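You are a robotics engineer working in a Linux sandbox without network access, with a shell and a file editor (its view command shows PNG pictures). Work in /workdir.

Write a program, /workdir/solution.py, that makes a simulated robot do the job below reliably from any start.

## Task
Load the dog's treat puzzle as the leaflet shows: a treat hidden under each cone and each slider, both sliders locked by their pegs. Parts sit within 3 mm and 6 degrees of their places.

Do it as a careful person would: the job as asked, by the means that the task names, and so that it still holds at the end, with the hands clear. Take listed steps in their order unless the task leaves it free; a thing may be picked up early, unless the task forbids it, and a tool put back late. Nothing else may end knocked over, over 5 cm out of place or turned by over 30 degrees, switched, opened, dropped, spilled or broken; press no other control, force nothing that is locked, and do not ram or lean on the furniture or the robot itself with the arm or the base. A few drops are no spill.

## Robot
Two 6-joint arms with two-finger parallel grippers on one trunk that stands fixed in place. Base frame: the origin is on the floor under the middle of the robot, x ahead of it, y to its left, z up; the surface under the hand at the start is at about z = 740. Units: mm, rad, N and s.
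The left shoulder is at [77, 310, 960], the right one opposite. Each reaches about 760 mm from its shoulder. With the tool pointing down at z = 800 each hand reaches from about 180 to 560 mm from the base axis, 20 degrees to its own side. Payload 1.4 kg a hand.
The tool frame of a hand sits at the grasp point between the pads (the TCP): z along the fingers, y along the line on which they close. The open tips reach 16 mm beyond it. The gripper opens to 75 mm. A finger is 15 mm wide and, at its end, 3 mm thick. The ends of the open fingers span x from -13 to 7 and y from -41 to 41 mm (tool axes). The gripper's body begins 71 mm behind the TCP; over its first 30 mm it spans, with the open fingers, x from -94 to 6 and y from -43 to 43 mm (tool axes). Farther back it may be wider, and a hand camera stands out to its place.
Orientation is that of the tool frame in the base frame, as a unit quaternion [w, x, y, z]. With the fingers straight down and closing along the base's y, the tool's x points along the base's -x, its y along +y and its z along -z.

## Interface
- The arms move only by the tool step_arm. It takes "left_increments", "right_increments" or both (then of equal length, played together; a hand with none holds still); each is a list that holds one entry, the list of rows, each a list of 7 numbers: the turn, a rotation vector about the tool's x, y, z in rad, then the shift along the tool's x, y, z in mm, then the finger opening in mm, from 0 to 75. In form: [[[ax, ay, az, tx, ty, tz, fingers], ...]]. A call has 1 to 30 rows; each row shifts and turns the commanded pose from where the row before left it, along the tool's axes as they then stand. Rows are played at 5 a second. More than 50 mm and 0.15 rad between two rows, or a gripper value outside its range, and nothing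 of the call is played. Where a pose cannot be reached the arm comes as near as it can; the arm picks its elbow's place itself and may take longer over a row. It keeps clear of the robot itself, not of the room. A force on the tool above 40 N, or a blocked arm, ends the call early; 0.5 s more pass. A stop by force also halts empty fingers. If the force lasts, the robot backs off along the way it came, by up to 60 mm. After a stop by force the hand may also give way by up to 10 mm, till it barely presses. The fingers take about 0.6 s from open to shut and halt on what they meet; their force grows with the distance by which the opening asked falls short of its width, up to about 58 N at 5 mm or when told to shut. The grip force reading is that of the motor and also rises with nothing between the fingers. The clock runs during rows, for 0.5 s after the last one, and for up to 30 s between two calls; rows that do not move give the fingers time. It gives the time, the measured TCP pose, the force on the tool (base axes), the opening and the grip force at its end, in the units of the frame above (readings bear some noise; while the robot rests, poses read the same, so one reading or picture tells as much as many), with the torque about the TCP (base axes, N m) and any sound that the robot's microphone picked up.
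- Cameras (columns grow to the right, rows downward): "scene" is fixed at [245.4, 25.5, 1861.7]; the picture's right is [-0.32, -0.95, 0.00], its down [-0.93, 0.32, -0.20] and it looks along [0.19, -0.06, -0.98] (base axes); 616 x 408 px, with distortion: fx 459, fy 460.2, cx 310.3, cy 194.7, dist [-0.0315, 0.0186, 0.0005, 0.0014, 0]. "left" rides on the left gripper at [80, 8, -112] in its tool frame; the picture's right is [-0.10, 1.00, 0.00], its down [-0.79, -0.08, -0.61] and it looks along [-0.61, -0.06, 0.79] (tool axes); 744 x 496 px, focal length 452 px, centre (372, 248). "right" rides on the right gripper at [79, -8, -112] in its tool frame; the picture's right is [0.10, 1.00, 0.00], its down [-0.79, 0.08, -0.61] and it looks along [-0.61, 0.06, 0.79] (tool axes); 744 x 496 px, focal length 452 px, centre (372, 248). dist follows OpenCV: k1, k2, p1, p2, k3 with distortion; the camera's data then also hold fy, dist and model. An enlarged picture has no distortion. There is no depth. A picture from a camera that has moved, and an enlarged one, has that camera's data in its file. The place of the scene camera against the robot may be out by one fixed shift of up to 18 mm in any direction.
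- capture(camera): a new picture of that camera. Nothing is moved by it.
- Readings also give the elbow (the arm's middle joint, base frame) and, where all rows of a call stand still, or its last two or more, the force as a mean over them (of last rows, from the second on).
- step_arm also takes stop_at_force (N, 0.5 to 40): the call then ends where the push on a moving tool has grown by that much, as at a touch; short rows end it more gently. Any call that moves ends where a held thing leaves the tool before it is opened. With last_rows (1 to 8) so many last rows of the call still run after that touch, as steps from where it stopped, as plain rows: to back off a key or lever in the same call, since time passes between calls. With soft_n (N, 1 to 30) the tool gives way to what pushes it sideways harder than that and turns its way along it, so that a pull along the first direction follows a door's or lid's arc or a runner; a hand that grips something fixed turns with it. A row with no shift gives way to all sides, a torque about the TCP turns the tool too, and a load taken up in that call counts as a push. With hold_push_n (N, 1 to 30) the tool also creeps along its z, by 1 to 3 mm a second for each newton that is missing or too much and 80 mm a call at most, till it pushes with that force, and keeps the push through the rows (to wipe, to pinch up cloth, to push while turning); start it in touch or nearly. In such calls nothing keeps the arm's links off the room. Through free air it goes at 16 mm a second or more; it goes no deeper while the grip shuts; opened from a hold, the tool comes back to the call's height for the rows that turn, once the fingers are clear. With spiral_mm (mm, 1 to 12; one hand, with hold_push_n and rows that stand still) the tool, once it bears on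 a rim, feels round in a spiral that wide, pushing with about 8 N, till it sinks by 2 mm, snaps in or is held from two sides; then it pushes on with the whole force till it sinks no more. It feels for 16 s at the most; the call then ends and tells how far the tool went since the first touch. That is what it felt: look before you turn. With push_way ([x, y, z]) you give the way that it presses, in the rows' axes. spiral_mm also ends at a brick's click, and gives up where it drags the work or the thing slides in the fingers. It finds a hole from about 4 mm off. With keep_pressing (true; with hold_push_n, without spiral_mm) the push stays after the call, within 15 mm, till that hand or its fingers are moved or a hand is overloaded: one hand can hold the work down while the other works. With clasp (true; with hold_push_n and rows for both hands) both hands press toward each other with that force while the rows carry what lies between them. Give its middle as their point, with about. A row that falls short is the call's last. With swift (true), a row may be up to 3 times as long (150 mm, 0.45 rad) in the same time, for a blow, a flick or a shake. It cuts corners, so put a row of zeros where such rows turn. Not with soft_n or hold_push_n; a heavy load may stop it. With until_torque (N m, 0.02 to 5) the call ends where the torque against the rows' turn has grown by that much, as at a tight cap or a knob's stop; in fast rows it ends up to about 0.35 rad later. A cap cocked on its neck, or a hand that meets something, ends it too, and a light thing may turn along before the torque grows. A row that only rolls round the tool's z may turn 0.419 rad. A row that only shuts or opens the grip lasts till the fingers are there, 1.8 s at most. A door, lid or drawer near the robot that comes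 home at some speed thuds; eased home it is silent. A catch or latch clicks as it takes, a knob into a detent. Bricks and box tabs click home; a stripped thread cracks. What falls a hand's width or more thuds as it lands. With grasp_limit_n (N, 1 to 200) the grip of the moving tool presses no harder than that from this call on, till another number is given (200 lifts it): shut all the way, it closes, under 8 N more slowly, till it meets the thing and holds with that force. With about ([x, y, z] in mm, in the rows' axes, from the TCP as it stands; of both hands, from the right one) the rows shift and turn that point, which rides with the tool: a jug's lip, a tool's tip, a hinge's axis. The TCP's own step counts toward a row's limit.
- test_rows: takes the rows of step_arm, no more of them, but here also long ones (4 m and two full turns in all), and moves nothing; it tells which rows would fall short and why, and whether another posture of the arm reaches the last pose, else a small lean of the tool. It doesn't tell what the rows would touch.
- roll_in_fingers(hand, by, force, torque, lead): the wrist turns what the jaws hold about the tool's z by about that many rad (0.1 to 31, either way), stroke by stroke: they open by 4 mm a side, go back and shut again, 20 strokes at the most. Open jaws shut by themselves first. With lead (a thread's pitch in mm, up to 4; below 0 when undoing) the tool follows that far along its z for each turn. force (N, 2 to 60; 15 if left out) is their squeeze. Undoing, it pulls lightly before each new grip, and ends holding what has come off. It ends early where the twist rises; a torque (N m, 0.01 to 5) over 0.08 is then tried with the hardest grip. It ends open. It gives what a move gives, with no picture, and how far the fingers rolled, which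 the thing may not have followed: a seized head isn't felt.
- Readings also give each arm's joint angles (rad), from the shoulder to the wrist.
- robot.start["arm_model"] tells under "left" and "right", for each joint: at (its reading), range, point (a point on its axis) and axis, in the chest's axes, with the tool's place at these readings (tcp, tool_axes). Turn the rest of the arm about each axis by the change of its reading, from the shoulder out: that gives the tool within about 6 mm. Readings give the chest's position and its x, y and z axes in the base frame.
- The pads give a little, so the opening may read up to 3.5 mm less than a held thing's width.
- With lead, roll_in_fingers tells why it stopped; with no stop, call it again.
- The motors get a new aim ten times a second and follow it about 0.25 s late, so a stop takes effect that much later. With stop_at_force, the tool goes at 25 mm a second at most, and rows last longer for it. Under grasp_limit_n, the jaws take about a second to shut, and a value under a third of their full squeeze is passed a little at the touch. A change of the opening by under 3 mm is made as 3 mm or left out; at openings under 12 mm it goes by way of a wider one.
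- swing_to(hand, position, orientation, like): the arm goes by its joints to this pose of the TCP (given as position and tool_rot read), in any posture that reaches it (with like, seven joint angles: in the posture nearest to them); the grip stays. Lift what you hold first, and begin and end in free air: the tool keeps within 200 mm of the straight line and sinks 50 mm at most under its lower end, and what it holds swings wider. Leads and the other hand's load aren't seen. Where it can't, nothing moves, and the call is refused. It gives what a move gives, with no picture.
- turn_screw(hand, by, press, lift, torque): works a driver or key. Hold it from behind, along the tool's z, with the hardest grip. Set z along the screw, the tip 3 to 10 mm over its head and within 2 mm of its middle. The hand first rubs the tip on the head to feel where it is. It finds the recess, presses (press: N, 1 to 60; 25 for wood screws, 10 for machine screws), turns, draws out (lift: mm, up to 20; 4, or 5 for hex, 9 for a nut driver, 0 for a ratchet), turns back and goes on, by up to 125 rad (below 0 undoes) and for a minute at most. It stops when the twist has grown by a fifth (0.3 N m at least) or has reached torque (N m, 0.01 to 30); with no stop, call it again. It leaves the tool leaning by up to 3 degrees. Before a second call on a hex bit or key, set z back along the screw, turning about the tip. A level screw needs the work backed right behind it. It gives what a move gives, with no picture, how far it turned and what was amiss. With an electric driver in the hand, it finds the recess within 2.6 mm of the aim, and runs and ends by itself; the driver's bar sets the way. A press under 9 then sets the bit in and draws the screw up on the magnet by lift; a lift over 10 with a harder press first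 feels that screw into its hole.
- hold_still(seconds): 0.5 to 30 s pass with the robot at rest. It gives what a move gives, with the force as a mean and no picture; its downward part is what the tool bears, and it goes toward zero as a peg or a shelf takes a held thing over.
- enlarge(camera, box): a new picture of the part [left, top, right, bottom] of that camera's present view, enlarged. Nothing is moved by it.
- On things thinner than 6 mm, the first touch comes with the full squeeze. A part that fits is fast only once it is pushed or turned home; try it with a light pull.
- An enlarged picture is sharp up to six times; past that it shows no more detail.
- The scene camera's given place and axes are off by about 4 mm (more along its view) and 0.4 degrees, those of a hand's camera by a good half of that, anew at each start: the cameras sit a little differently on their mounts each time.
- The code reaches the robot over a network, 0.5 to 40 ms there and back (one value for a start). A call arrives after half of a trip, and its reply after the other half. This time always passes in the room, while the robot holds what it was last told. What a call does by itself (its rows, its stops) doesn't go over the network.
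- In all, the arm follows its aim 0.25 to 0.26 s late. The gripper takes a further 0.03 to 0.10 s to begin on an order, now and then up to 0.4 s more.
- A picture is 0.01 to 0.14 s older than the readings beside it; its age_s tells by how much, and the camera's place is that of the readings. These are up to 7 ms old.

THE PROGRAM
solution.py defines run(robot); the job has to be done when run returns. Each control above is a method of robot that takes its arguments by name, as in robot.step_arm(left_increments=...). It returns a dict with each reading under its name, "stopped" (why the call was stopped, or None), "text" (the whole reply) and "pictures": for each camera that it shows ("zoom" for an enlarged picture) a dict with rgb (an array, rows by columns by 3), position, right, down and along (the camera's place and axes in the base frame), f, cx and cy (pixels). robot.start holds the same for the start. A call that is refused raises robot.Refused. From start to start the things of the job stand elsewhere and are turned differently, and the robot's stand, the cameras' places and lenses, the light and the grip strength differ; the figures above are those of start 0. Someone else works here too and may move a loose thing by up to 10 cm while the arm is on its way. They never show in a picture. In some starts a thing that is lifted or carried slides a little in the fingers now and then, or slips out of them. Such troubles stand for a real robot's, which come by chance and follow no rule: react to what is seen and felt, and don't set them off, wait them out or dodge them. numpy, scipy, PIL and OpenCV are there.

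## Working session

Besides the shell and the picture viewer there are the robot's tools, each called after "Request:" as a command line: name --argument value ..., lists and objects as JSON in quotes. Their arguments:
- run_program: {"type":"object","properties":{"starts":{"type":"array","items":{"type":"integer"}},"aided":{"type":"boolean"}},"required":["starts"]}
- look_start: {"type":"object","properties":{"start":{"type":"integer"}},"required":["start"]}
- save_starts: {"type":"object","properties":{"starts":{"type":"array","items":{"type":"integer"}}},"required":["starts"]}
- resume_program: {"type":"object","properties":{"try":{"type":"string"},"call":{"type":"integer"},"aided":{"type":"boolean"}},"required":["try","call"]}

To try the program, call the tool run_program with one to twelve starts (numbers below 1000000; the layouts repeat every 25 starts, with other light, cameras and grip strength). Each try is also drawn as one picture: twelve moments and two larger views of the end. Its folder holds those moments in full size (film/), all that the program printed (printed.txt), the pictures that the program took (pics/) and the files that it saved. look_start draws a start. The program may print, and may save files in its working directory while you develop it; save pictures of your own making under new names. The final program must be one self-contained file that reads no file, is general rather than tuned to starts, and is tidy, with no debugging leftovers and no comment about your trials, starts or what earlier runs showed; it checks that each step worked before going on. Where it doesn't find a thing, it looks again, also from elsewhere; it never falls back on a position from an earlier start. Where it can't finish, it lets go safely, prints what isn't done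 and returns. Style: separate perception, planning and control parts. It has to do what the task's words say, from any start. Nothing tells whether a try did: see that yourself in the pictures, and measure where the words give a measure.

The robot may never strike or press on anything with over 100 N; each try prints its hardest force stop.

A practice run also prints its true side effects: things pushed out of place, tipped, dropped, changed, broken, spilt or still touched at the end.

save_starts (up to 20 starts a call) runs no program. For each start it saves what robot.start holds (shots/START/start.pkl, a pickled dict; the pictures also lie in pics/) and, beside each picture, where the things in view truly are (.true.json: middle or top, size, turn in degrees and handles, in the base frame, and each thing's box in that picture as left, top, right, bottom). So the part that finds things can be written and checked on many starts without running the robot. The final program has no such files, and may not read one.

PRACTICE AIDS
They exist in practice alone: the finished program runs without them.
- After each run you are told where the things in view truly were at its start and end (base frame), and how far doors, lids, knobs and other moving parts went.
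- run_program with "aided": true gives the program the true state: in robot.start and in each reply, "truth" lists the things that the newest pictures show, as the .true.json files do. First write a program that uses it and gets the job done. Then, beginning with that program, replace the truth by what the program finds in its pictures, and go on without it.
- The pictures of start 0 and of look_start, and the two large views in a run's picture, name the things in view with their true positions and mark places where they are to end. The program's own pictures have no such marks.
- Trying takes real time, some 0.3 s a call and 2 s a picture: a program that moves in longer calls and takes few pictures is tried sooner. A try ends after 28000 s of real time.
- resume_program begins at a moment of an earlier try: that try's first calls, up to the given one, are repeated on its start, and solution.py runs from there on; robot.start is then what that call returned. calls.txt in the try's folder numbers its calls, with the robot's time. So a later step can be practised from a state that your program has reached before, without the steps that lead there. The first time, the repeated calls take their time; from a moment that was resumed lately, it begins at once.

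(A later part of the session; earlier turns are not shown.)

```bash
cd /workdir/dev; ls -la . src; cat build.py; cat src/00_head.py src/10_geometry.py src/20_models.py
```

```text
.:
total 176
drwxr-xr-x 4 agent agent  4096 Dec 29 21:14 .
drwxr-xr-x 7 agent agent  4096 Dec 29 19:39 ..
drwxr-xr-x 2 agent agent  4096 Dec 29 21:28 __pycache__
-rw-r--r-- 1 agent agent  1181 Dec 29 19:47 a1.py
-rw-r--r-- 1 agent agent  1249 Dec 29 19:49 a2.py
-rw-r--r-- 1 agent agent  2463 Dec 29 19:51 a3.py
-rw-r--r-- 1 agent agent   769 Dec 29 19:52 a4.py
-rw-r--r-- 1 agent agent  1550 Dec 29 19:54 a5.py
-rw-r--r-- 1 agent agent  3399 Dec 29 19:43 base.py
-rw-r--r-- 1 agent agent   398 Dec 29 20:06 build.py
-rw-r--r-- 1 agent agent   835 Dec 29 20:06 dbg.py
-rw-r--r-- 1 agent agent  3571 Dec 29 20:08 e1.py
-rw-r--r-- 1 agent agent    60 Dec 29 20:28 e2.py
-rw-r--r-- 1 agent agent  2509 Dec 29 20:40 e3.py
-rw-r--r-- 1 agent agent  1885 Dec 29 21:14 e4.py
-rw-r--r-- 1 agent agent  1542 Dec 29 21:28 e5.py
-rw-r--r-- 1 agent agent   701 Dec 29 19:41 mont.py
-rw-r--r-- 1 agent agent 71320 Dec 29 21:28 sol.py
drwxr-xr-x 2 agent agent  4096 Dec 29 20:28 src
-rw-r--r-- 1 agent agent   654 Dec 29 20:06 t1.py
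-rw-r--r-- 1 agent agent  3247 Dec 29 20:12 t2.py
-rw-r--r-- 1 agent agent  1736 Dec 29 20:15 t3.py
-rw-r--r-- 1 agent agent  1392 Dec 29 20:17 t4.py
-rw-r--r-- 1 agent agent  5619 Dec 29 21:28 trc.py
-rw-r--r-- 1 agent agent  7564 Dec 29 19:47 v0.py

src:
total 96
drwxr-xr-x 2 agent agent  4096 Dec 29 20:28 .
drwxr-xr-x 4 agent agent  4096 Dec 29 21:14 ..
-rw-r--r-- 1 agent agent   773 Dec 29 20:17 00_head.py
-rw-r--r-- 1 agent agent  2596 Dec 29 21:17 10_geometry.py
-rw-r--r-- 1 agent agent 13319 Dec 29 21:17 20_models.py
-rw-r--r-- 1 agent agent 17637 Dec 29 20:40 30_perception.py
-rw-r--r-- 1 agent agent  6830 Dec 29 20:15 32_scene.py
-rw-r--r-- 1 agent agent  2368 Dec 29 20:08 35_calibration.py
-rw-r--r-- 1 agent agent 11447 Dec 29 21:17 40_planning.py
-rw-r--r-- 1 agent agent  4268 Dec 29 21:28 50_arm.py
-rw-r--r-- 1 agent agent  8040 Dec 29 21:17 60_skills.py
-rw-r--r-- 1 agent agent  4042 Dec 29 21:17 70_job.py
import glob,sys
src=''.join(open(f).read() for f in sorted(glob.glob('/workdir/dev/src/[0-9]*.py'))).rstrip()+'\n'
open('/workdir/dev/sol.py','w').write(src)
if len(sys.argv)>1:
    if sys.argv[1]=='final': open('/workdir/solution.py','w').write(src)
    else: open('/workdir/solution.py','w').write("import sys\nsys.path.insert(0,'/workdir/dev')\n"+open('/workdir/dev/'+sys.argv[1]+'.py').read())
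"""Loads the treat puzzle in the leaflet's order: treats, sliders, pegs, cones.

The file has five parts: geometry, models, perception, planning and control.
Lengths are in mm, angles in rad, and poses are 4 x 4 matrices.
"""
import copy
import itertools
from dataclasses import dataclass
from functools import partial

import cv2
import numpy as np
from scipy.optimize import least_squares, linear_sum_assignment
from scipy.spatial import ConvexHull
from scipy.spatial.transform import Rotation

TABLE = 740.0
WORK_LOW, WORK_HIGH = np.array([130.0, -720.0]), np.array([820.0, 430.0])
SIDE = {"left": 1, "right": -1}
X, Y, Z = 0, 1, 2
UP = np.array([0.0, 0.0, 1.0])


class Setback(Exception):
    """A step did not go as planned; the scene has to be looked at again."""


# ---------------------------------------------------------------- geometry

def turned(axis, angle):
    angle = np.asarray(angle, float)
    i, j = (axis + 1) % 3, (axis + 2) % 3
    pose = np.zeros(angle.shape + (4, 4))
    pose[..., axis, axis] = pose[..., 3, 3] = 1
    pose[..., i, i] = pose[..., j, j] = np.cos(angle)
    pose[..., j, i], pose[..., i, j] = np.sin(angle), -np.sin(angle)
    return pose


def moved(x, y, z):
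    shift = np.stack(np.broadcast_arrays(x, y, z), -1)
    pose = np.tile(np.eye(4), shift.shape[:-1] + (1, 1))
    pose[..., :3, 3] = shift
    return pose


def raised(pose, height):
    return moved(0, 0, height) @ pose


def nudged(pose, change):
    """The pose turned about its own origin and shifted, both in world axes."""
    result = pose.copy()
    result[:3, :3] = Rotation.from_rotvec(change[:3]).as_matrix() @ pose[:3, :3]
    result[:3, 3] += change[3:]
    return result


def change_between(start, goal):
    turn = Rotation.from_matrix(goal[:3, :3] @ start[:3, :3].T).as_rotvec()
    return np.concatenate([turn, goal[:3, 3] - start[:3, 3]])


def apply(pose, points):
    return np.asarray(points, float) @ np.swapaxes(pose[..., :3, :3], -1, -2) + pose[..., None, :3, 3]


def inverse(pose):
    return np.linalg.inv(pose)


def length(vectors):
    return np.linalg.norm(vectors, axis=-1)


def unit(vectors):
    return vectors / (length(vectors)[..., None] + 1e-12)


def wrapped(angle, period=2 * np.pi):
    return (angle + period / 2) % period - period / 2


def heading(pose):
    return np.arctan2(pose[..., 1, 0] - pose[..., 0, 1], pose[..., 0, 0] + pose[..., 1, 1])


def bearing(tool):
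    """The level direction in which a tool faces, square to its closing line."""
    return np.arctan2(-tool[..., 0, 1], tool[..., 1, 1])


def lean(pose):
    return np.arccos(np.clip(pose[..., 2, 2], -1, 1))


def on_table(x, y, yaw):
    return moved(x, y, TABLE) @ turned(Z, yaw)


def pointing(yaw, tilt):
    """Tool orientation with a level closing line and the fingers tilted from straight down towards yaw."""
    return turned(Z, yaw) @ turned(Y, np.pi - np.asarray(tilt))


def circle(radius, height, count):
    angle = np.arange(count) * 2 * np.pi / count
    return np.stack([radius * np.cos(angle), radius * np.sin(angle), np.full(count, height)], 1)


def along(start, end, spacing):
    count = max(1, round(length(np.subtract(end, start)) / spacing))
    return np.asarray(start) + np.outer((np.arange(count) + 0.5) / count, np.subtract(end, start))


def grid(*axes):
    return np.array(list(itertools.product(*axes)), float)


# ---------------------------------------------------------------- models: the robot

UPPER_ARM, FOREARM, ELBOW_KINK = 264.0, np.hypot(60, 245), np.arctan2(60, 245)
JOINT_LOW = np.array([-2.5, -1.5, ELBOW_KINK, -1.53, -1.53, -2.06])
JOINT_HIGH = np.array([2.5, 2.0, 3.0, 1.53, 1.53, 2.06])
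TIP = 16.0
WIDE_OPEN = 75.0


def shoulder(hand):
    return np.array([60.0, 300.0 * SIDE[hand], 960.0])


def link_poses(hand, q):
    """Poses of the shoulder, the elbow, the wrist and the tool."""
    q = np.moveaxis(q, -1, 0)
    upper = moved(*shoulder(hand)) @ turned(Z, q[0]) @ moved(20, 0, 0) @ turned(Y, q[1])
    elbow = upper @ moved(0, 0, UPPER_ARM) @ turned(Y, q[2])
    wrist = elbow @ moved(-60, 0, 245) @ turned(Y, q[3])
    tool = wrist @ moved(0, 0, 74) @ turned(X, q[4]) @ turned(Z, q[5]) @ moved(44, 0, 166.3)
    return upper, elbow, wrist, tool


def tool_pose(hand, q):
    return link_poses(hand, q)[-1]


def joint_angles(hand, tool):
    """Inverse kinematics; a pose beyond reach comes out with a straight elbow."""
    wrist = (tool @ moved(-44, 0, -166.3))[..., :3, 3] - shoulder(hand)
    swing = np.arctan2(wrist[..., 1], wrist[..., 0])
    rest = turned(Z, -swing) @ tool
    pitch = np.arctan2(rest[..., 0, 2], rest[..., 2, 2]) % (2 * np.pi)
    out = length(wrist[..., :2]) - 20 - 74 * np.sin(pitch)
    up = wrist[..., 2] - 74 * np.cos(pitch)
    bend = np.arccos(np.clip((out ** 2 + up ** 2 - UPPER_ARM ** 2 - FOREARM ** 2) / (2 * UPPER_ARM * FOREARM), -1, 1))
    lift = np.arctan2(out, up) - np.arctan2(FOREARM * np.sin(bend), UPPER_ARM + FOREARM * np.cos(bend))
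    elbow = bend + ELBOW_KINK
    return np.stack([swing, lift, elbow, pitch - lift - elbow, -np.arcsin(np.clip(rest[..., 1, 2], -1, 1)),
                     np.arctan2(rest[..., 1, 0], rest[..., 1, 1])], -1)


def finger_corners(opening, side, depth):
    """Corners of one finger's cross-section at this depth behind its tip, in the tool frame."""
    thickness = np.interp(depth, (0, 16, 71), (3, 5, 22))
    return grid([-6.5 - 0.9 * depth, 5.5 + 0.03 * depth], side * (opening / 2 + np.array([0, thickness])), [TIP - depth])


def finger_points(opening, depths):
    sections = [finger_corners(opening, side, depth) for side in (1, -1) for depth in depths]
    return np.vstack(sections + [(section[:2] + section[2:]) / 2 for section in sections])


def body_points(hand, opening):
    """Points on the fingers' roots, the gripper's body and the camera, in the tool frame."""
    body = grid([-94, -45, 8], [-45, -15, 15, 45], [-58, -100])
    camera = grid([0], np.array([-11, 11]) + 8 * SIDE[hand], [0])
    outline = [(101.5, 0, -123), (89, 0, -107), (73, 0, -120), (50, 0, -116), (25, 0, -116)]
    motor = grid([-75, -13], [-25, 25], [-140, -190])
    return np.vstack([finger_points(opening, (27, 40, 55, 71)), body, motor] + [camera + spot for spot in outline])


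def arm_pieces(hand, q):
    """Convex pieces that hold the whole arm, with a margin."""
    upper, elbow, wrist, tool = link_poses(hand, q)
    ball = 62 * unit(grid(*[(-1, 0, 1)] * 3))
    joints = [upper[:3, 3], elbow[:3, 3], apply(elbow, [(-60, 0, 0)])[0], wrist[:3, 3], apply(tool, [(-44, 0, -150)])[0]]
    gripper = apply(tool, np.vstack([body_points(hand, WIDE_OPEN), tip_points(WIDE_OPEN)]))
    return [np.vstack([a + ball, b + ball]) for a, b in zip(joints, joints[1:])] + [np.vstack(gripper[:, None] + ball / 5)]


def tip_points(opening):
    return finger_points(opening, (0, 4, 8, 12, 17))


# ---------------------------------------------------------------- models: the puzzle

class Round:
    """A solid of revolution, given by its (radius, height) profile from the bottom up."""

    def __init__(self, *profile):
        self.radius, self.height = np.array(profile, float).T
        self.steps = [(a, b) for a, b in zip(profile, profile[1:]) if b[1] > a[1]]
        self.pieces = [np.vstack([circle(*a, 24), circle(*b, 24)]) for a, b in self.steps]

    def distance(self, points):
        """Roughly how far the points lie outside; below zero inside."""
        out, up = length(points[..., :2]), points[..., 2]
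        return np.min([np.maximum(out - np.interp(up, (z0, z1), (r0, r1)), np.maximum(z0 - up, up - z1))
                       for (r0, z0), (r1, z1) in self.steps], 0)

    def edges(self, eye):
        rings = [circle(r, z, 48) for r, z in zip(self.radius, self.height)]
        points, ways = rings, [np.cross(UP, ring) for ring in rings]
        for (r0, z0), (r1, z1) in self.steps:
            cosine = (r0 + (r1 - r0) / (z1 - z0) * (eye[2] - z0)) / (length(eye[:2]) + 1e-9)
            if abs(cosine) < 1 and z1 - z0 > 3:
                for angle in np.arctan2(eye[1], eye[0]) + np.array([-1, 1]) * np.arccos(cosine):
                    start, end = apply(turned(Z, angle), [(r0, 0, z0), (r1, 0, z1)])
                    points.append(along(start, end, 2))
                    ways.append(np.tile(end - start, (len(points[-1]), 1)))
        return np.vstack(points), unit(np.vstack(ways))


class Block:
    """A convex solid, given by its corners and by the pairs of points between which its edges run."""

    def __init__(self, corners, lines=(), spacing=2.0):
        self.pieces = [np.asarray(corners, float)]
        self.faces = np.unique(ConvexHull(corners).equations.round(5), axis=0)
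        samples = [(point, end - start) for start, end in lines for point in along(start, end, spacing)]
        self.points, self.ways = np.reshape(samples, (-1, 2, 3)).swapaxes(0, 1)

    def distance(self, points):
        return np.max(points @ self.faces[:, :3].T + self.faces[:, 3], -1)

    def edges(self, eye):
        return self.points, unit(self.ways)


def plate(half_length, half_width, clip, thickness):
    outline = [(half_length, half_width - clip), (half_length - clip, half_width)]
    outline += [(-x, y) for x, y in outline[::-1]]
    outline += [(x, -y) for x, y in outline[::-1]]
    layers = [np.array([(x, y, z) for x, y in outline]) for z in (0, thickness)]
    return Block(np.vstack(layers), [line for layer in layers for line in zip(layer, np.roll(layer, 1, 0))])


class Shape:
    """A part made of solids, with its origin in the middle of its foot.

    It is gripped where it is `width` wide, with the fingertips no lower than `tip_height` above its foot.
    """

    def __init__(self, name, width, tip_height, *solids):
        self.name, self.width, self.tip_height, self.solids = name, width, tip_height, solids
        self.pieces = [piece for solid in solids for piece in solid.pieces]
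        self.corners = np.vstack(self.pieces)
        self.height = self.corners[:, 2].max()
        self.radius = length(self.corners[:, :2]).max()

    def distance(self, points):
        return np.min([solid.distance(points) for solid in self.solids], 0)

    def edges(self, eye):
        """Points and directions of the edges that show from the eye."""
        points, ways = (np.vstack(column) for column in zip(*(solid.edges(eye) for solid in self.solids)))
        rays = points[:, None] + unit(eye - points)[:, None] * np.geomspace(0.5, 60, 16)[:, None]
        shown = self.distance(rays).min(1) > -0.02
        return points[shown], ways[shown]


TREAT = Shape("treat", 28, 4.0, Round((12.4, 0), (13.9, 2), (13.9, 10), (12.4, 12)))
SLIDER = Shape("slider", 22, 14.5, plate(27.9, 21.7, 3, 6), Round((11, 6), (11, 30), (8, 33)))
PEG = Shape("peg", 28, 32.0, Round((9, 0), (11, 2), (11, 30), (13.95, 33), (13.95, 47), (10, 51)))
CONE = Shape("cone", 26, 29.5, Round((22, 0), (23.9, 2), (23.9, 16), (13, 28), (13, 44), (9, 48)))
SHAPES = (TREAT, SLIDER, PEG, CONE)


@dataclass(eq=False)
class Thing:
    shape: Shape
    pose: np.ndarray


class Board:
    """The puzzle board: x runs along its channels, and z = 0 is its underside."""
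    HALF_LENGTH, HALF_WIDTH, TOP, LIP, SEAT, FLOOR = 160.0, 100.0, 33.0, 29.0, 22.0, 8.3
    CHANNEL_Y, CHANNEL_END, LIP_END, ENTRY_HALF, LIP_HALF = 50.0, 19.8, 100.1, 22.68, 17.62
    WELL_X, WELL_RADIUS, PEG_X, PEG_RADIUS = 48.0, 17.25, 90.0, 11.34
    POCKET_X, POCKET_Y, POCKET_RADIUS = 95.0, -50.0, 24.25

    def __init__(self):
        self.outline = np.array([(x * self.HALF_LENGTH, y * self.HALF_WIDTH, self.TOP)
                                 for x, y in ((1, 1), (-1, 1), (-1, -1), (1, -1))])
        self.block = Block(np.vstack([self.outline, self.outline * (1, 1, 0)]))
        groups = list(self._lines()) + list(self._rims())
        self.points, self.outward = (np.vstack([group[i] for group in groups]) for i in (0, 1))
        self.outer = np.concatenate([np.full(len(group[0]), group[2]) for group in groups])

    def _lines(self):
        top, middle, end = self.TOP, self.CHANNEL_Y, self.HALF_LENGTH
        entry, lip = self.ENTRY_HALF, self.LIP_HALF
        lines = [((end, -99, top), (end, middle - entry - 1, top), (1, 0), True),
                 ((end, middle + entry + 1, top), (end, 99, top), (1, 0), True),
                 ((end, middle - entry + 2, self.SEAT), (end, middle + entry - 2, self.SEAT), (1, 0), True),
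                 ((self.CHANNEL_END, middle - lip + 1, top), (self.CHANNEL_END, middle + lip - 1, top), (1, 0), False)]
        for s in (1, -1):
            lines += [((0, s * self.HALF_WIDTH, top), (end - 1, s * self.HALF_WIDTH, top), (0, s), True),
                      ((self.LIP_END + 1, middle + s * entry, top), (end - 1, middle + s * entry, top), (0, -s), False),
                      ((self.CHANNEL_END + 1, middle + s * lip, top), (self.LIP_END - 1, middle + s * lip, top),
                       (0, -s), False),
                      ((self.LIP_END, middle + s * (lip + 1), top), (self.LIP_END, middle + s * (entry - 1), top),
                       (1, 0), False)]
        for (start, stop, outward, outer), mirror in itertools.product(lines, ([1, 1, 1], [-1, 1, 1])):
            points = along(start, stop, 5 if outer else 3.5)
            yield points * mirror, np.tile((*outward, 0.0), (len(points), 1)) * mirror, outer

    def _rims(self):
        rims = [(s * self.POCKET_X, self.POCKET_Y, z, r) for s in (-1, 0, 1)
                for z, r in ((self.TOP, self.POCKET_RADIUS), (self.SEAT, self.WELL_RADIUS))]
        rims += [(s * x, self.CHANNEL_Y, self.SEAT, r) for s in (-1, 1)
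                 for x, r in ((self.WELL_X, self.WELL_RADIUS), (self.PEG_X, self.PEG_RADIUS))]
        for x, y, z, radius in rims:
            rim = circle(radius, 0, round(1.8 * radius))
            yield rim + (x, y, z), -unit(rim), False

    def surface(self, points, margin=0.0):
        """Height of the board under these points, with its walls moved out by the margin."""
        x, y = np.abs(points[..., 0]), points[..., 1]
        across = np.abs(y - self.CHANNEL_Y)
        pocket = np.hypot(np.minimum(x, np.abs(x - self.POCKET_X)), y - self.POCKET_Y) + margin
        channel = (x > self.CHANNEL_END + margin) & (
            across + margin < np.where(x > self.LIP_END + margin, self.ENTRY_HALF, self.LIP_HALF))
        hole = ((pocket < self.WELL_RADIUS) | (np.hypot(x - self.WELL_X, across) + margin < self.WELL_RADIUS)
                | (np.hypot(x - self.PEG_X, across) + margin < self.PEG_RADIUS))
        beside = (x > self.HALF_LENGTH + margin) | (np.abs(y) > self.HALF_WIDTH + margin)
        return np.select([beside, hole, channel | (pocket < self.POCKET_RADIUS)], [0, self.FLOOR, self.SEAT], self.TOP)

    def shown(self, points, eye):
        """Which of these points the board itself does not hide from the eye."""
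        points = points + 0.6 * UP
        reach = np.clip((self.TOP - points[:, 2]) / np.maximum(eye[2] - points[:, 2], 1e-3), 0, 1)
        rays = points[:, None] + (eye - points)[:, None] * np.outer(reach, np.linspace(0, 1, 12))[..., None]
        return np.all(self.surface(rays) < rays[..., 2], 1)


BOARD = Board()
PLATFORM = Block(grid([-150, 165], [-435, 435], [800, 858]))
LEAFLET = Block([(x, y, z) for x, z in ((-2, 0), (136, 272), (195, 0)) for y in (-212, 212)])
LEAFLET_MARKS = {"cone": [(-87, 42), (-127, 42), (-167, 42), (63, 74), (30, 65), (-3, 57), (112, 124)],
                 "slider": [(-107, 85), (-148, 85)], "wood": [(-107, 60), (-147, 60), (-70, 30), (-185, 30)]}
LEAFLET_LEAN = np.radians(26.8)


@dataclass(eq=False)
class Slot:
    """A part's place on the board: where it is lowered past the rim, and where it ends."""
    name: str
    shape: Shape
    entry: np.ndarray
    home: np.ndarray
    rim: float
    cover: "Slot" = None


def puzzle_slots():
    def drop_in(name, shape, x, y, floor, rim, cover=None):
        return Slot(name, shape, moved(x, y, floor), moved(x, y, floor), rim, cover)

    b, slots = BOARD, []
    for number, s in enumerate((-1, 1), 1):
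        slider = Slot(f"slider {number}", SLIDER, *(moved(s * x, b.CHANNEL_Y, b.SEAT) for x in (134, b.WELL_X)), b.TOP)
        slots += [drop_in(f"treat under {slider.name}", TREAT, s * b.WELL_X, b.CHANNEL_Y, b.FLOOR, b.TOP, slider),
                  slider, drop_in(f"peg behind {slider.name}", PEG, s * b.PEG_X, b.CHANNEL_Y, b.FLOOR, b.SEAT)]
    for number, s in enumerate((-1, 0, 1), 1):
        cone = drop_in(f"cone {number}", CONE, s * b.POCKET_X, b.POCKET_Y, b.SEAT, b.TOP)
        slots += [drop_in(f"treat under {cone.name}", TREAT, s * b.POCKET_X, b.POCKET_Y, b.FLOOR, b.TOP, cone), cone]
    return slots


SLOTS = puzzle_slots()
```

```bash
cd /workdir/dev; cat src/30_perception.py src/32_scene.py
```

```text
# ---------------------------------------------------------------- perception: pictures

COLOURS = {"cone": (-20, 20, 0.3), "treat": (20, 48, 0.25), "wood": (46, 70, 0.17),
           "peg": (68, 95, 0.4), "slider": (-150, -100, 0.25)}


def camera_pose(picture):
    left, _, right = np.linalg.svd(np.stack([picture["right"], picture["down"], picture["along"]], 1))
    pose = moved(*picture["position"])
    pose[:3, :3] = left @ right
    return pose


def grown(mask, pixels):
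    return cv2.dilate(mask.astype(np.uint8), cv2.getStructuringElement(cv2.MORPH_ELLIPSE, (2 * pixels + 1,) * 2)) > 0


def opened(mask, pixels):
    return grown(~grown(~mask, pixels), pixels)


class Lens:
    """A pinhole camera at a pose in the world."""

    def __init__(self, picture, pose):
        self.pose, self.focal = pose, float(picture["f"])
        self.centre = np.array([picture["cx"], picture["cy"]]) - 0.5
        self.size = np.array(picture["rgb"].shape[1::-1])

    @property
    def eye(self):
        return self.pose[:3, 3]

    def local(self, points):
        return (points - self.eye) @ self.pose[:3, :3]

    def pixels(self, points):
        local = self.local(points)
        return local[..., :2] / np.maximum(local[..., 2:], 5) * self.focal + self.centre

    def rays(self, pixels):
        flat = (np.asarray(pixels, float) - self.centre) / self.focal
        return np.concatenate([flat, np.ones_like(flat[..., :1])], -1) @ self.pose[:3, :3].T

    def at_height(self, pixels, height):
        rays = self.rays(pixels)
        return self.eye + rays * ((height - self.eye[2]) / np.minimum(rays[..., 2:], -1e-3))

    def lookup(self, image, pixels, outside):
        column, row = np.moveaxis(np.rint(np.clip(pixels, -9, 9999)).astype(int), -1, 0)
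        inside = (column >= 2) & (column < self.size[0] - 2) & (row >= 2) & (row < self.size[1] - 2)
        return np.where(inside, image[row * inside, column * inside], outside)

    def silhouette(self, pieces, pose):
        """Mask of the convex pieces when they stand at this pose."""
        mask = np.zeros(self.size[::-1], np.uint8)
        for piece in pieces:
            corners = np.clip(self.pixels(apply(pose, piece)), -4000, 4000)
            cv2.fillConvexPoly(mask, cv2.convexHull(np.rint(corners * 8).astype(np.int32)), 1, shift=3)
        return mask > 0


class View(Lens):
    """A white-balanced picture with its colour classes and a mask of what is covered."""

    def __init__(self, picture, pose, white):
        super().__init__(picture, pose)
        balanced = (picture["rgb"].astype(np.float32) + 3) * np.float32(white.mean() / white)
        self.image = cv2.GaussianBlur(balanced, (0, 0), 0.9)
        red, green, blue = np.moveaxis(np.log(cv2.GaussianBlur(balanced, (0, 0), 1.2)), -1, 0)
        self.light = (red + green + blue) / 3
        self.warmth = red - blue
        self.saturation = np.hypot(red - green, green - blue)
        hue = np.degrees(np.arctan2(green - blue, red - green))
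        self.colour = {name: (hue > low) & (hue < high) & (self.saturation > least)
                       for name, (low, high, least) in COLOURS.items()}
        self.covered = np.zeros(hue.shape, bool)
        self.board = None

    def shows(self, points):
        """Which of these points are not hidden by the board, if its pose in this view is known."""
        if self.board is None:
            return np.ones(len(points), bool)
        to_board = inverse(self.board)
        return BOARD.shown(apply(to_board, points), apply(to_board, [self.eye])[0])

    def profiles(self, pixels, normals, reach):
        """Colours along short lines across the edges, at half-pixel steps."""
        steps = np.arange(-reach - 4, reach + 4.01, 0.5)
        lines = (pixels[:, None] + normals[:, None] * steps[:, None]).astype(np.float32)
        if not len(lines):
            return lines, np.zeros(lines.shape[:2] + (3,))
        colours = cv2.remap(self.image, lines[..., 0], lines[..., 1], cv2.INTER_CUBIC, borderMode=cv2.BORDER_REPLICATE)
        return lines, colours


def table_white(picture, pose):
    """The colour of the bare table in this picture, or None if too little of it shows."""
    lens = Lens(picture, pose)
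    pixels = grid(range(4, lens.size[0], 8), range(4, lens.size[1], 8)).astype(int)
    colours = cv2.blur(picture["rgb"], (5, 5))[pixels[:, 1], pixels[:, 0]] + 3.0
    spots = lens.at_height(pixels, TABLE)[:, :2]
    grey = np.abs(np.log(colours / colours.mean(1, keepdims=True))).max(1) < 0.16
    usable = grey & in_work_area(spots) & (colours.min(1) > 85) & (colours.max(1) < 250)
    if usable.sum() < 200:
        return None
    colours = colours[usable]
    white = np.median(colours[colours.mean(1) >= np.median(colours.mean(1))], 0)
    return white / white.mean()


# ---------------------------------------------------------------- perception: fitting edges

@dataclass
class Fit:
    pose: np.ndarray
    matched: int
    expected: int
    spread: np.ndarray

    @property
    def share(self):
        return self.matched / max(self.expected, 1)


def edge_normals(view, points, ways):
    pixels = view.pixels(points)
    tangent = unit(view.pixels(points + 0.1 * ways) - pixels)
    return pixels, np.stack([-tangent[:, 1], tangent[:, 0]], 1)


def strongest_peak(strength, allowed, reach, least):
    """Offset of the best peak on each profile, to a fraction of a pixel, and its strength (0 where there is none)."""
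    offsets = np.linspace(-reach, reach, strength.shape[1])
    peak = np.zeros_like(allowed)
    peak[:, 1:-1] = (strength[:, 1:-1] >= strength[:, :-2]) & (strength[:, 1:-1] > strength[:, 2:])
    score = (allowed & peak & (strength > least)) * np.minimum(strength, 5 * least)
    score = score * np.exp(-0.5 * (offsets / (0.8 * reach)) ** 2)
    row, best = np.arange(len(score)), np.clip(score.argmax(1), 1, len(offsets) - 2)
    before, top, after = (strength[row, best + step] for step in (-1, 0, 1))
    offset = offsets[best] + 0.25 * (before - after) / np.minimum(before - 2 * top + after, -1e-6)
    return np.where(score[row, best] > 0, offset, 0), np.where(score[row, best] > 0, top, 0)


def stiffness_of(doubt, yaw=0.0):
    """Inverse covariance for standard deviations of turns and shifts along level axes at this yaw."""
    axes = np.kron(np.eye(2), turned(Z, yaw)[:3, :3])
    return axes @ np.diag(np.asarray(doubt, float) ** -2) @ axes.T


def fit_edges(view, guess, match, reaches, stiffness, start=None):
    """Moves a pose until its edges lie on those of the picture.

    match(view, pose, reach) gives the edge points, their normals in the picture, the offsets found and their
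    weights; stiffness is the inverse covariance of the guess, for turns and shifts in world axes.
    """
    pose = guess if start is None else start
    for reach in reaches:
        points, normals, offsets, weights = match(view, pose, reach)
        local = view.local(points)
        slope = np.column_stack([normals, -np.sum(normals * local[:, :2], 1) / local[:, 2]]) / local[:, 2:]
        slope = view.focal * slope @ view.pose[:3, :3].T
        jacobian = np.hstack([np.cross(points - pose[:3, 3], slope), slope])
        drift, change = change_between(guess, pose), np.zeros(6)
        for _ in range(4):
            trust = weights / (1 + ((offsets - jacobian @ change) / (0.25 * reach)) ** 2) ** 2 * (2 / reach) ** 2
            information = jacobian.T @ (jacobian * trust[:, None]) + stiffness
            change = np.linalg.solve(information, jacobian.T @ (trust * offsets) - stiffness @ drift)
        pose = nudged(pose, change)
    matched = (weights > 0) & (np.abs(offsets - jacobian @ change) < 0.5 * reach)
    return Fit(pose, int(matched.sum()), len(matched), np.linalg.inv(information))


def board_edges(view, pose):
    """The board's edges that should show: points, pixels, normals towards the lower side, and which are outer."""
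    shown = BOARD.shown(BOARD.points, apply(inverse(pose), [view.eye])[0])
    points, outward = apply(pose, BOARD.points[shown]), BOARD.outward[shown] @ pose[:3, :3].T
    pixels, normals = edge_normals(view, points, np.cross(pose[:3, 2], outward))
    normals *= np.sign(np.sum(normals * (view.pixels(points + 0.2 * outward) - pixels), 1))[:, None]
    return points, pixels, normals, BOARD.outer[shown]


def off_board(view):
    """Where the picture shows a finger or a part, so that it tells nothing about the board."""
    parts = np.any([view.colour[name] for name in ("cone", "treat", "peg", "slider")], 0)
    return grown(opened(parts, 2) | view.covered, 4)


def match_board(view, pose, reach, blocked):
    points, pixels, normals, outer = board_edges(view, pose)
    keep = ~view.lookup(blocked, pixels, True) & (view.local(points)[:, 2] > 20)
    points, pixels, normals, outer = points[keep], pixels[keep], normals[keep], outer[keep, None]
    lines, colours = view.profiles(pixels, normals, reach)
    light, warmth = colours.mean(2), colours[..., 0] - colours[..., 2]
    level = (light[:, 3:-13] + light[:, 13:-3]) / 2 + 8
    darker, paler = ((values[:, 6:-10] - values[:, 10:-6]) / level for values in (light, warmth))
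    wood = view.lookup(view.colour["wood"], lines, False)
    allowed = ~view.lookup(blocked, lines[:, 8:-8], True) & wood[:, 3:-13] & (outer | wood[:, 13:-3])
    strength = np.where(outer, np.maximum(paler, darker * (paler > 0)), darker)
    offsets, found = strongest_peak(strength, allowed, reach, 0.035)
    return points, normals, offsets, (found > 0) * 1.0


def fit_board(view, guess, doubt, reaches=(12, 8, 6, 4, 3, 2, 2)):
    return fit_edges(view, guess, partial(match_board, blocked=off_board(view)), reaches, stiffness_of(doubt))


def search_board(view, guess):
    """A rough pose of the board for a hand camera that may point several degrees off."""
    usable, blocked = grown(view.colour["wood"], 2), off_board(view)
    distances = []
    for channel in (view.light, view.warmth):
        across, down = (cv2.Sobel(channel, cv2.CV_32F, *order) / -8 for order in ((1, 0), (0, 1)))
        strong, way = (np.hypot(across, down) > 0.022) & usable & ~blocked, np.arctan2(down, across)
        for sector in range(12):
            edges = strong & (np.cos(way - sector * np.pi / 6) > 0.9)
            distances.append(cv2.distanceTransform((~edges).astype(np.uint8), cv2.DIST_L2, 3))
    distances = np.array(distances)
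    points, pixels, normals, outer = board_edges(view, guess)
    near = np.flatnonzero(np.all((pixels > -60) & (pixels < view.size + 60), 1))[::3]
    layer = np.rint(np.arctan2(normals[near, 1], normals[near, 0]) / (np.pi / 6)).astype(int) % 12 + 12 * outer[near]
    random, scale = np.random.default_rng(0), np.array([0.05, 0.05, 0.04, 11, 11, 9])
    changes = random.normal(size=(4000, 6)) * scale
    for tolerance in (16, 12, 9, 7, 5, 4):
        turns = Rotation.from_rotvec(changes[:, :3]).as_matrix()
        seen = view.pixels(np.einsum("hij,nj->hni", turns, points[near] - view.eye) + view.eye + changes[:, None, 3:])
        column, row = np.moveaxis(np.clip(np.rint(seen).astype(int), 0, view.size - 1), -1, 0)
        score = np.where(view.lookup(blocked, seen, True), 0.3,
                         np.exp(-0.5 * (distances[layer, row, column] / tolerance) ** 2)).sum(1)
        best = changes[np.argsort(-score)[:40]]
        first, second, third = best[random.integers(0, 40, (3, 900))]
        changes = np.vstack([best, first + (second - third) / 2 + random.normal(size=(900, 6)) * scale * 0.03])
    return nudged(moved(*view.eye), best[0]) @ moved(*-view.eye) @ guess


def part_edges(view, shape, pose):
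    """A part's edges that should show: points, pixels, normals (outwards on the outline), and which are outline."""
    points, ways = shape.edges(apply(inverse(pose), [view.eye])[0])
    points = apply(pose, points)
    pixels, normals = edge_normals(view, points, ways @ pose[:3, :3].T)
    mask = view.silhouette(shape.pieces, pose)
    ahead, behind = (view.lookup(mask, pixels + step * normals, True) for step in (2.5, -2.5))
    normals[ahead & ~behind] *= -1
    keep = ~view.lookup(view.covered, pixels, True) & view.shows(points)
    return points[keep], pixels[keep], normals[keep], (ahead != behind)[keep]


def match_outline(view, pose, reach, shape, mask):
    points, pixels, normals, outline = part_edges(view, shape, pose)
    points, pixels, normals = points[outline], pixels[outline], normals[outline]
    lines, _ = view.profiles(pixels, normals, reach)
    inside, free = view.lookup(mask, lines, False) * 1.0, ~view.lookup(view.covered, lines, True)
    strength = sum(inside[:, 8 - k:-8 - k] - inside[:, 8 + k:-8 + k] for k in (1, 3, 5, 7)) / 4
    offsets, found = strongest_peak(strength, free[:, :-16] & free[:, 16:], reach, 0.5)
    return points, normals, offsets, (found > 0) * 1.0


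def match_creases(view, pose, reach, shape):
    points, pixels, normals, _ = part_edges(view, shape, pose)
    lines, colours = view.profiles(pixels, normals, reach)
    free = ~view.lookup(view.covered, lines, True)
    level = (colours[:, 3:-13] + colours[:, 13:-3]).mean(2) / 2 + 8
    strength = length(colours[:, 6:-10] - colours[:, 10:-6]) / level
    offsets, found = strongest_peak(strength, free[:, 4:-12] & free[:, 12:-4], reach, 0.04)
    return points, normals, offsets, np.minimum(found / 0.12, 1) ** 2


def part_mask(view, shape):
    mask = view.colour[shape.name]
    if shape is TREAT:
        top = opened(mask, 1)
        mask = mask | (view.colour["cone"] & (view.saturation < 0.7) & grown(top, int(view.focal / 25)))
    return opened(mask, 1) & ~view.covered


def fit_part(view, shape, guess, stiffness):
    """Fits a part by its outline, then by its creases; its glossy walls fade, so the outline reads too small."""
    mask = part_mask(view, shape)
    scale = view.focal / view.local(guess[:3, 3])[2]
    reaches = [round(max(scale * mm, 5)) for mm in (8, 5, 3, 1.5, 1)]
    rough = fit_edges(view, guess, partial(match_outline, shape=shape, mask=mask), reaches, stiffness).pose
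    nearer = np.concatenate([np.zeros(3), unit(view.eye - rough[:3, 3])])
    starts = [guess] + [nudged(rough, nearer * mm) for mm in (0, 2, 4.5)]
    fits = [fit_edges(view, guess, partial(match_creases, shape=shape), (6, 4, 3, 2.5, 2), stiffness, start)
            for start in starts]
    return max(fits, key=lambda fit: fit.matched)


def slide_onto(view, shape, guess, reach):
    """The guess shifted across the line of sight onto the part's colour, and the share of it that is hit."""
    scale = view.focal / view.local(guess[:3, 3])[2]
    template, mask, margin = view.silhouette(shape.pieces, guess), part_mask(view, shape), int(reach * scale)
    left, top, width, height = cv2.boundingRect(template.astype(np.uint8))
    if width * height < 50:
        return guess, 0.0
    worth = np.pad(np.where(mask, 1, np.where(view.covered, 0, -0.5)).astype(np.float32), margin)
    score = cv2.matchTemplate(worth[top:top + height + 2 * margin, left:left + width + 2 * margin],
                              template[top:top + height, left:left + width].astype(np.float32), cv2.TM_CCORR)
    shift = (np.array(cv2.minMaxLoc(score)[3]) - margin) / scale
    pose = moved(*view.pose[:3, :2] @ shift) @ guess
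    outline = view.silhouette(shape.pieces, pose)
    return pose, (outline & mask).sum() / max((outline & ~view.covered).sum(), 0.4 * outline.sum(), 1)


def coverage(view, shape, pose):
    """How much of what should show of a part has its colour; None if too little of it should show."""
    inner = apply(pose, shape.corners * (0.7, 0.7, 0.9))
    pixels = view.pixels(inner[view.shows(inner)])
    pixels = pixels[~view.lookup(view.covered, pixels, True)]
    return view.lookup(part_mask(view, shape), pixels, False).mean() if len(pixels) > 12 else None


def fingertip_shift(view, tool, opening):
    """How far the camera sits from its given place, in the tool frame; None if the tips do not stand out."""
    tips = apply(tool, [(5.5, side * opening / 2, TIP) for side in (1, -1)])
    pixels, reach = view.pixels(tips), view.focal / 22
    across = unit(pixels[0] - pixels[1])
    rows, columns = np.mgrid[:view.size[1], :view.size[0]]
    found = []
    for pixel, side in zip(pixels, (1, -1)):
        near = np.hypot(columns - pixel[0], rows - pixel[1]) < reach
        dark, bright = np.percentile(view.light[near], (4, 70))
        finger = opened(view.light < np.log((np.exp(dark) + np.exp(bright)) / 2), 1) & near
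        if bright - dark < 0.45 or not 0.02 < finger.sum() / near.sum() < 0.55:
            return None
        spots = np.column_stack([columns[finger], rows[finger]])
        found.append(spots[np.argsort(spots @ (np.array([across[1], -across[0]]) * np.sign(across[0])
                                               - 0.7 * side * across))[-3:]].mean(0))
    squares = [np.eye(3) - np.outer(ray, ray) for ray in unit(view.rays(found))]
    eye = np.linalg.solve(sum(squares), sum(square @ tip for square, tip in zip(squares, tips)))
    miss = max(length(square @ (tip - eye)) for square, tip in zip(squares, tips))
    return (eye - view.eye) @ tool[:3, :3] if miss < 0.8 and length(eye - view.eye) < 9 else None


def enlarged(robot, camera, lens, points):
    pixels = np.clip(lens.pixels(points), 0, lens.size)
    low, high = pixels.min(0), pixels.max(0)
    half = lens.size / 2 * np.clip(np.max((high - low) / lens.size), 1 / 6, 1)
    middle = np.clip((low + high) / 2, half, lens.size - half)
    box = [int(round(value)) for value in (*(middle - half), *(middle + half))]
    return robot.enlarge(camera=camera, box=box)["pictures"]["zoom"]


# ---------------------------------------------------------------- perception: finding things

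def in_work_area(points):
    return np.all((points[..., :2] > WORK_LOW) & (points[..., :2] < WORK_HIGH), -1)


def mosaic(tiles):
    """Joins enlarged pictures of one camera into a single picture."""
    focal = max(tile["f"] for tile in tiles)
    spans = np.array([(np.array([(0, 0), tile["rgb"].shape[1::-1]]) - (tile["cx"], tile["cy"])) * focal / tile["f"]
                      for tile in tiles])
    low, high = spans[:, 0].min(0), spans[:, 1].max(0)
    canvas = np.zeros((*np.ceil(high - low).astype(int)[::-1], 3), np.uint8)
    for tile, span in zip(tiles, spans):
        scale = focal / tile["f"]
        shift = span[0] - low + (scale - 1) / 2
        cv2.warpAffine(tile["rgb"], np.array([[scale, 0, shift[0]], [0, scale, shift[1]]]), canvas.shape[1::-1],
                       canvas, cv2.INTER_LINEAR, cv2.BORDER_TRANSPARENT)
    return dict(tiles[0], rgb=canvas, f=focal, cx=-low[0], cy=-low[1])


def find_leaflet(view):
    """Pose of the middle of the leaflet's front edge, from the coloured marks printed on it."""
    x, y, yaw = grid(np.arange(540, 860, 5), np.arange(-400, 250, 5), np.radians(np.arange(-21, 22, 3))).T
    poses = on_table(x, y, yaw)
    hits = sum(view.lookup(view.colour[name], view.pixels(apply(
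        poses @ turned(Y, LEAFLET_LEAN), [(0, *mark) for mark in marks])), False).sum(1)
        for name, marks in LEAFLET_MARKS.items())
    best = hits == hits.max()
    return on_table(*(np.median(values[best]) for values in (x, y, yaw))) if hits.max() >= 9 else None


def blobs(mask, least):
    count, labels, stats, _ = cv2.connectedComponentsWithStats(mask.astype(np.uint8))
    return [labels == index for index in range(1, count) if stats[index, cv2.CC_STAT_AREA] >= least]


def best_silhouette(view, pieces, blob, rests):
    """Of these resting poses, the one that covers a blob best when slid over it, and the share of it that is hit."""
    rows, columns = np.nonzero(blob)
    centre, middle = np.array([columns.mean(), rows.mean()]), np.vstack(pieces).mean(0, keepdims=True)
    window = copy.copy(view)
    corners = apply(rests[0], np.vstack(pieces))
    spot = view.at_height(centre, corners[:, 2].mean())
    half = int(1.3 * length(corners - corners.mean(0)).max() * view.focal / max(view.local(spot)[2], 80)) + 2
    window.centre, window.size = view.centre - centre + half, np.array([2 * half + 1] * 2)
    low, high = np.array([columns.min(), rows.min()]), np.array([columns.max(), rows.max()])
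    worth = np.pad(np.where(blob, 1, np.where(view.covered, 0, -1)).astype(np.float32), half)
    worth = worth[low[1]:high[1] + 2 * half + 1, low[0]:high[0] + 2 * half + 1]
    results = []
    for rest in rests:
        anchor = apply(rest, middle)[0]
        template = window.silhouette(pieces, moved(*view.at_height(centre, anchor[2]) - anchor) @ rest)
        _, score, _, place = cv2.minMaxLoc(cv2.matchTemplate(worth, template.astype(np.float32), cv2.TM_CCORR))
        score *= 1 if lean(rest) < 0.1 else 0.9
        results.append((score, moved(*view.at_height(low + place, anchor[2]) - anchor) @ rest))
    pose = max(results, key=lambda result: result[0])[1]
    outline = view.silhouette(pieces, pose)
    return pose, (outline & blob).sum() / max((outline & ~view.covered).sum(), 0.5 * outline.sum(), 1)


def find_board(view, doubt):
    """The board's fit anywhere in the work area, or None."""
    pixels = np.stack(np.meshgrid(*map(np.arange, view.size)), -1)
    wood = opened(view.colour["wood"] & ~view.covered & in_work_area(view.at_height(pixels, TABLE)), 2)
    fits = []
    for blob in sorted(blobs(wood, 3000), key=np.sum)[-2:]:
        pose, share = best_silhouette(view, BOARD.block.pieces, blob, on_table(0, 0, np.radians(np.arange(0, 180, 3))))
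        if share > 0.35:
            fits += [fit_board(view, pose @ turned(Z, flip), doubt) for flip in (0, np.pi)]
    best = max(fits, key=lambda fit: fit.matched, default=None)
    return best if best and best.matched > 200 and best.share > 0.45 else None


def resting_poses(shape, height):
    """The ways in which a part can rest on a level surface at this height."""
    upright = turned(Z, np.radians(np.arange(0, 180, 6)) if shape is SLIDER else [0.0])
    return list(raised(upright, height))


def find_things(view, shape, board):
    """All parts of a shape that show in the work area."""
    things, mask = [], part_mask(view, shape)
    bare = (view.saturation < 0.2) & (view.light > np.percentile(view.light, 90) - 0.9)
    queue = blobs(mask, 40)
    while queue:
        blob = queue.pop()
        centre = np.argwhere(blob).mean(0)[::-1]
        spot = view.at_height(centre, TABLE + shape.height / 2)
        size = 2 * shape.radius * shape.height * (view.focal / view.local(spot)[2]) ** 2
        if not in_work_area(spot) or not 0.3 * size < blob.sum() < 8 * size:
            continue
        over = view.at_height(centre, TABLE + BOARD.TOP + shape.height / 2)
        height = TABLE if board is None else TABLE + BOARD.TOP * (BOARD.surface(apply(inverse(board), [over]))[0] > 0)
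        pose, share = best_silhouette(view, shape.pieces, blob, resting_poses(shape, height))
        outline = grown(view.silhouette(shape.pieces, pose), 2)
        ring = grown(outline, 4) & ~outline & ~view.covered
        if share > 0.62 and ring.any() and (bare | view.colour["wood"])[ring].mean() > 0.4:
            things.append(Thing(shape, pose))
            queue += blobs(blob & ~outline, 40)
    return things


class SceneCamera:
    """The fixed camera, whose frame (set to the table's height) serves as the world frame."""

    def __init__(self, robot):
        self.robot, self.picture = robot, robot.start["pictures"]["scene"]
        self.pose = camera_pose(self.picture)
        white = table_white(self.picture, self.pose)
        self.white = np.ones(3) if white is None else white

    def look(self):
        """A view of the work area, put together from four enlarged pictures."""
        lens = Lens(self.picture, self.pose)
        corners = np.clip(lens.pixels(grid(*zip(WORK_LOW, WORK_HIGH), [TABLE, TABLE + 100])), 0, lens.size)
        low, high = corners.min(0), corners.max(0)
        size = lens.size * (np.max((high - low) / lens.size) / 2 + 0.025)
        origins = grid(*zip(np.clip(low, 0, lens.size - size), np.clip(high - size, 0, lens.size - size)))
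        tiles = [self.robot.enlarge(camera="scene", box=[int(value) for value in (*origin, *(origin + size))])
                 for origin in origins]
        return View(mosaic([tile["pictures"]["zoom"] for tile in tiles]), self.pose, self.white)

    def look_closely(self, points):
        return View(enlarged(self.robot, "scene", Lens(self.picture, self.pose), points), self.pose, self.white)
```

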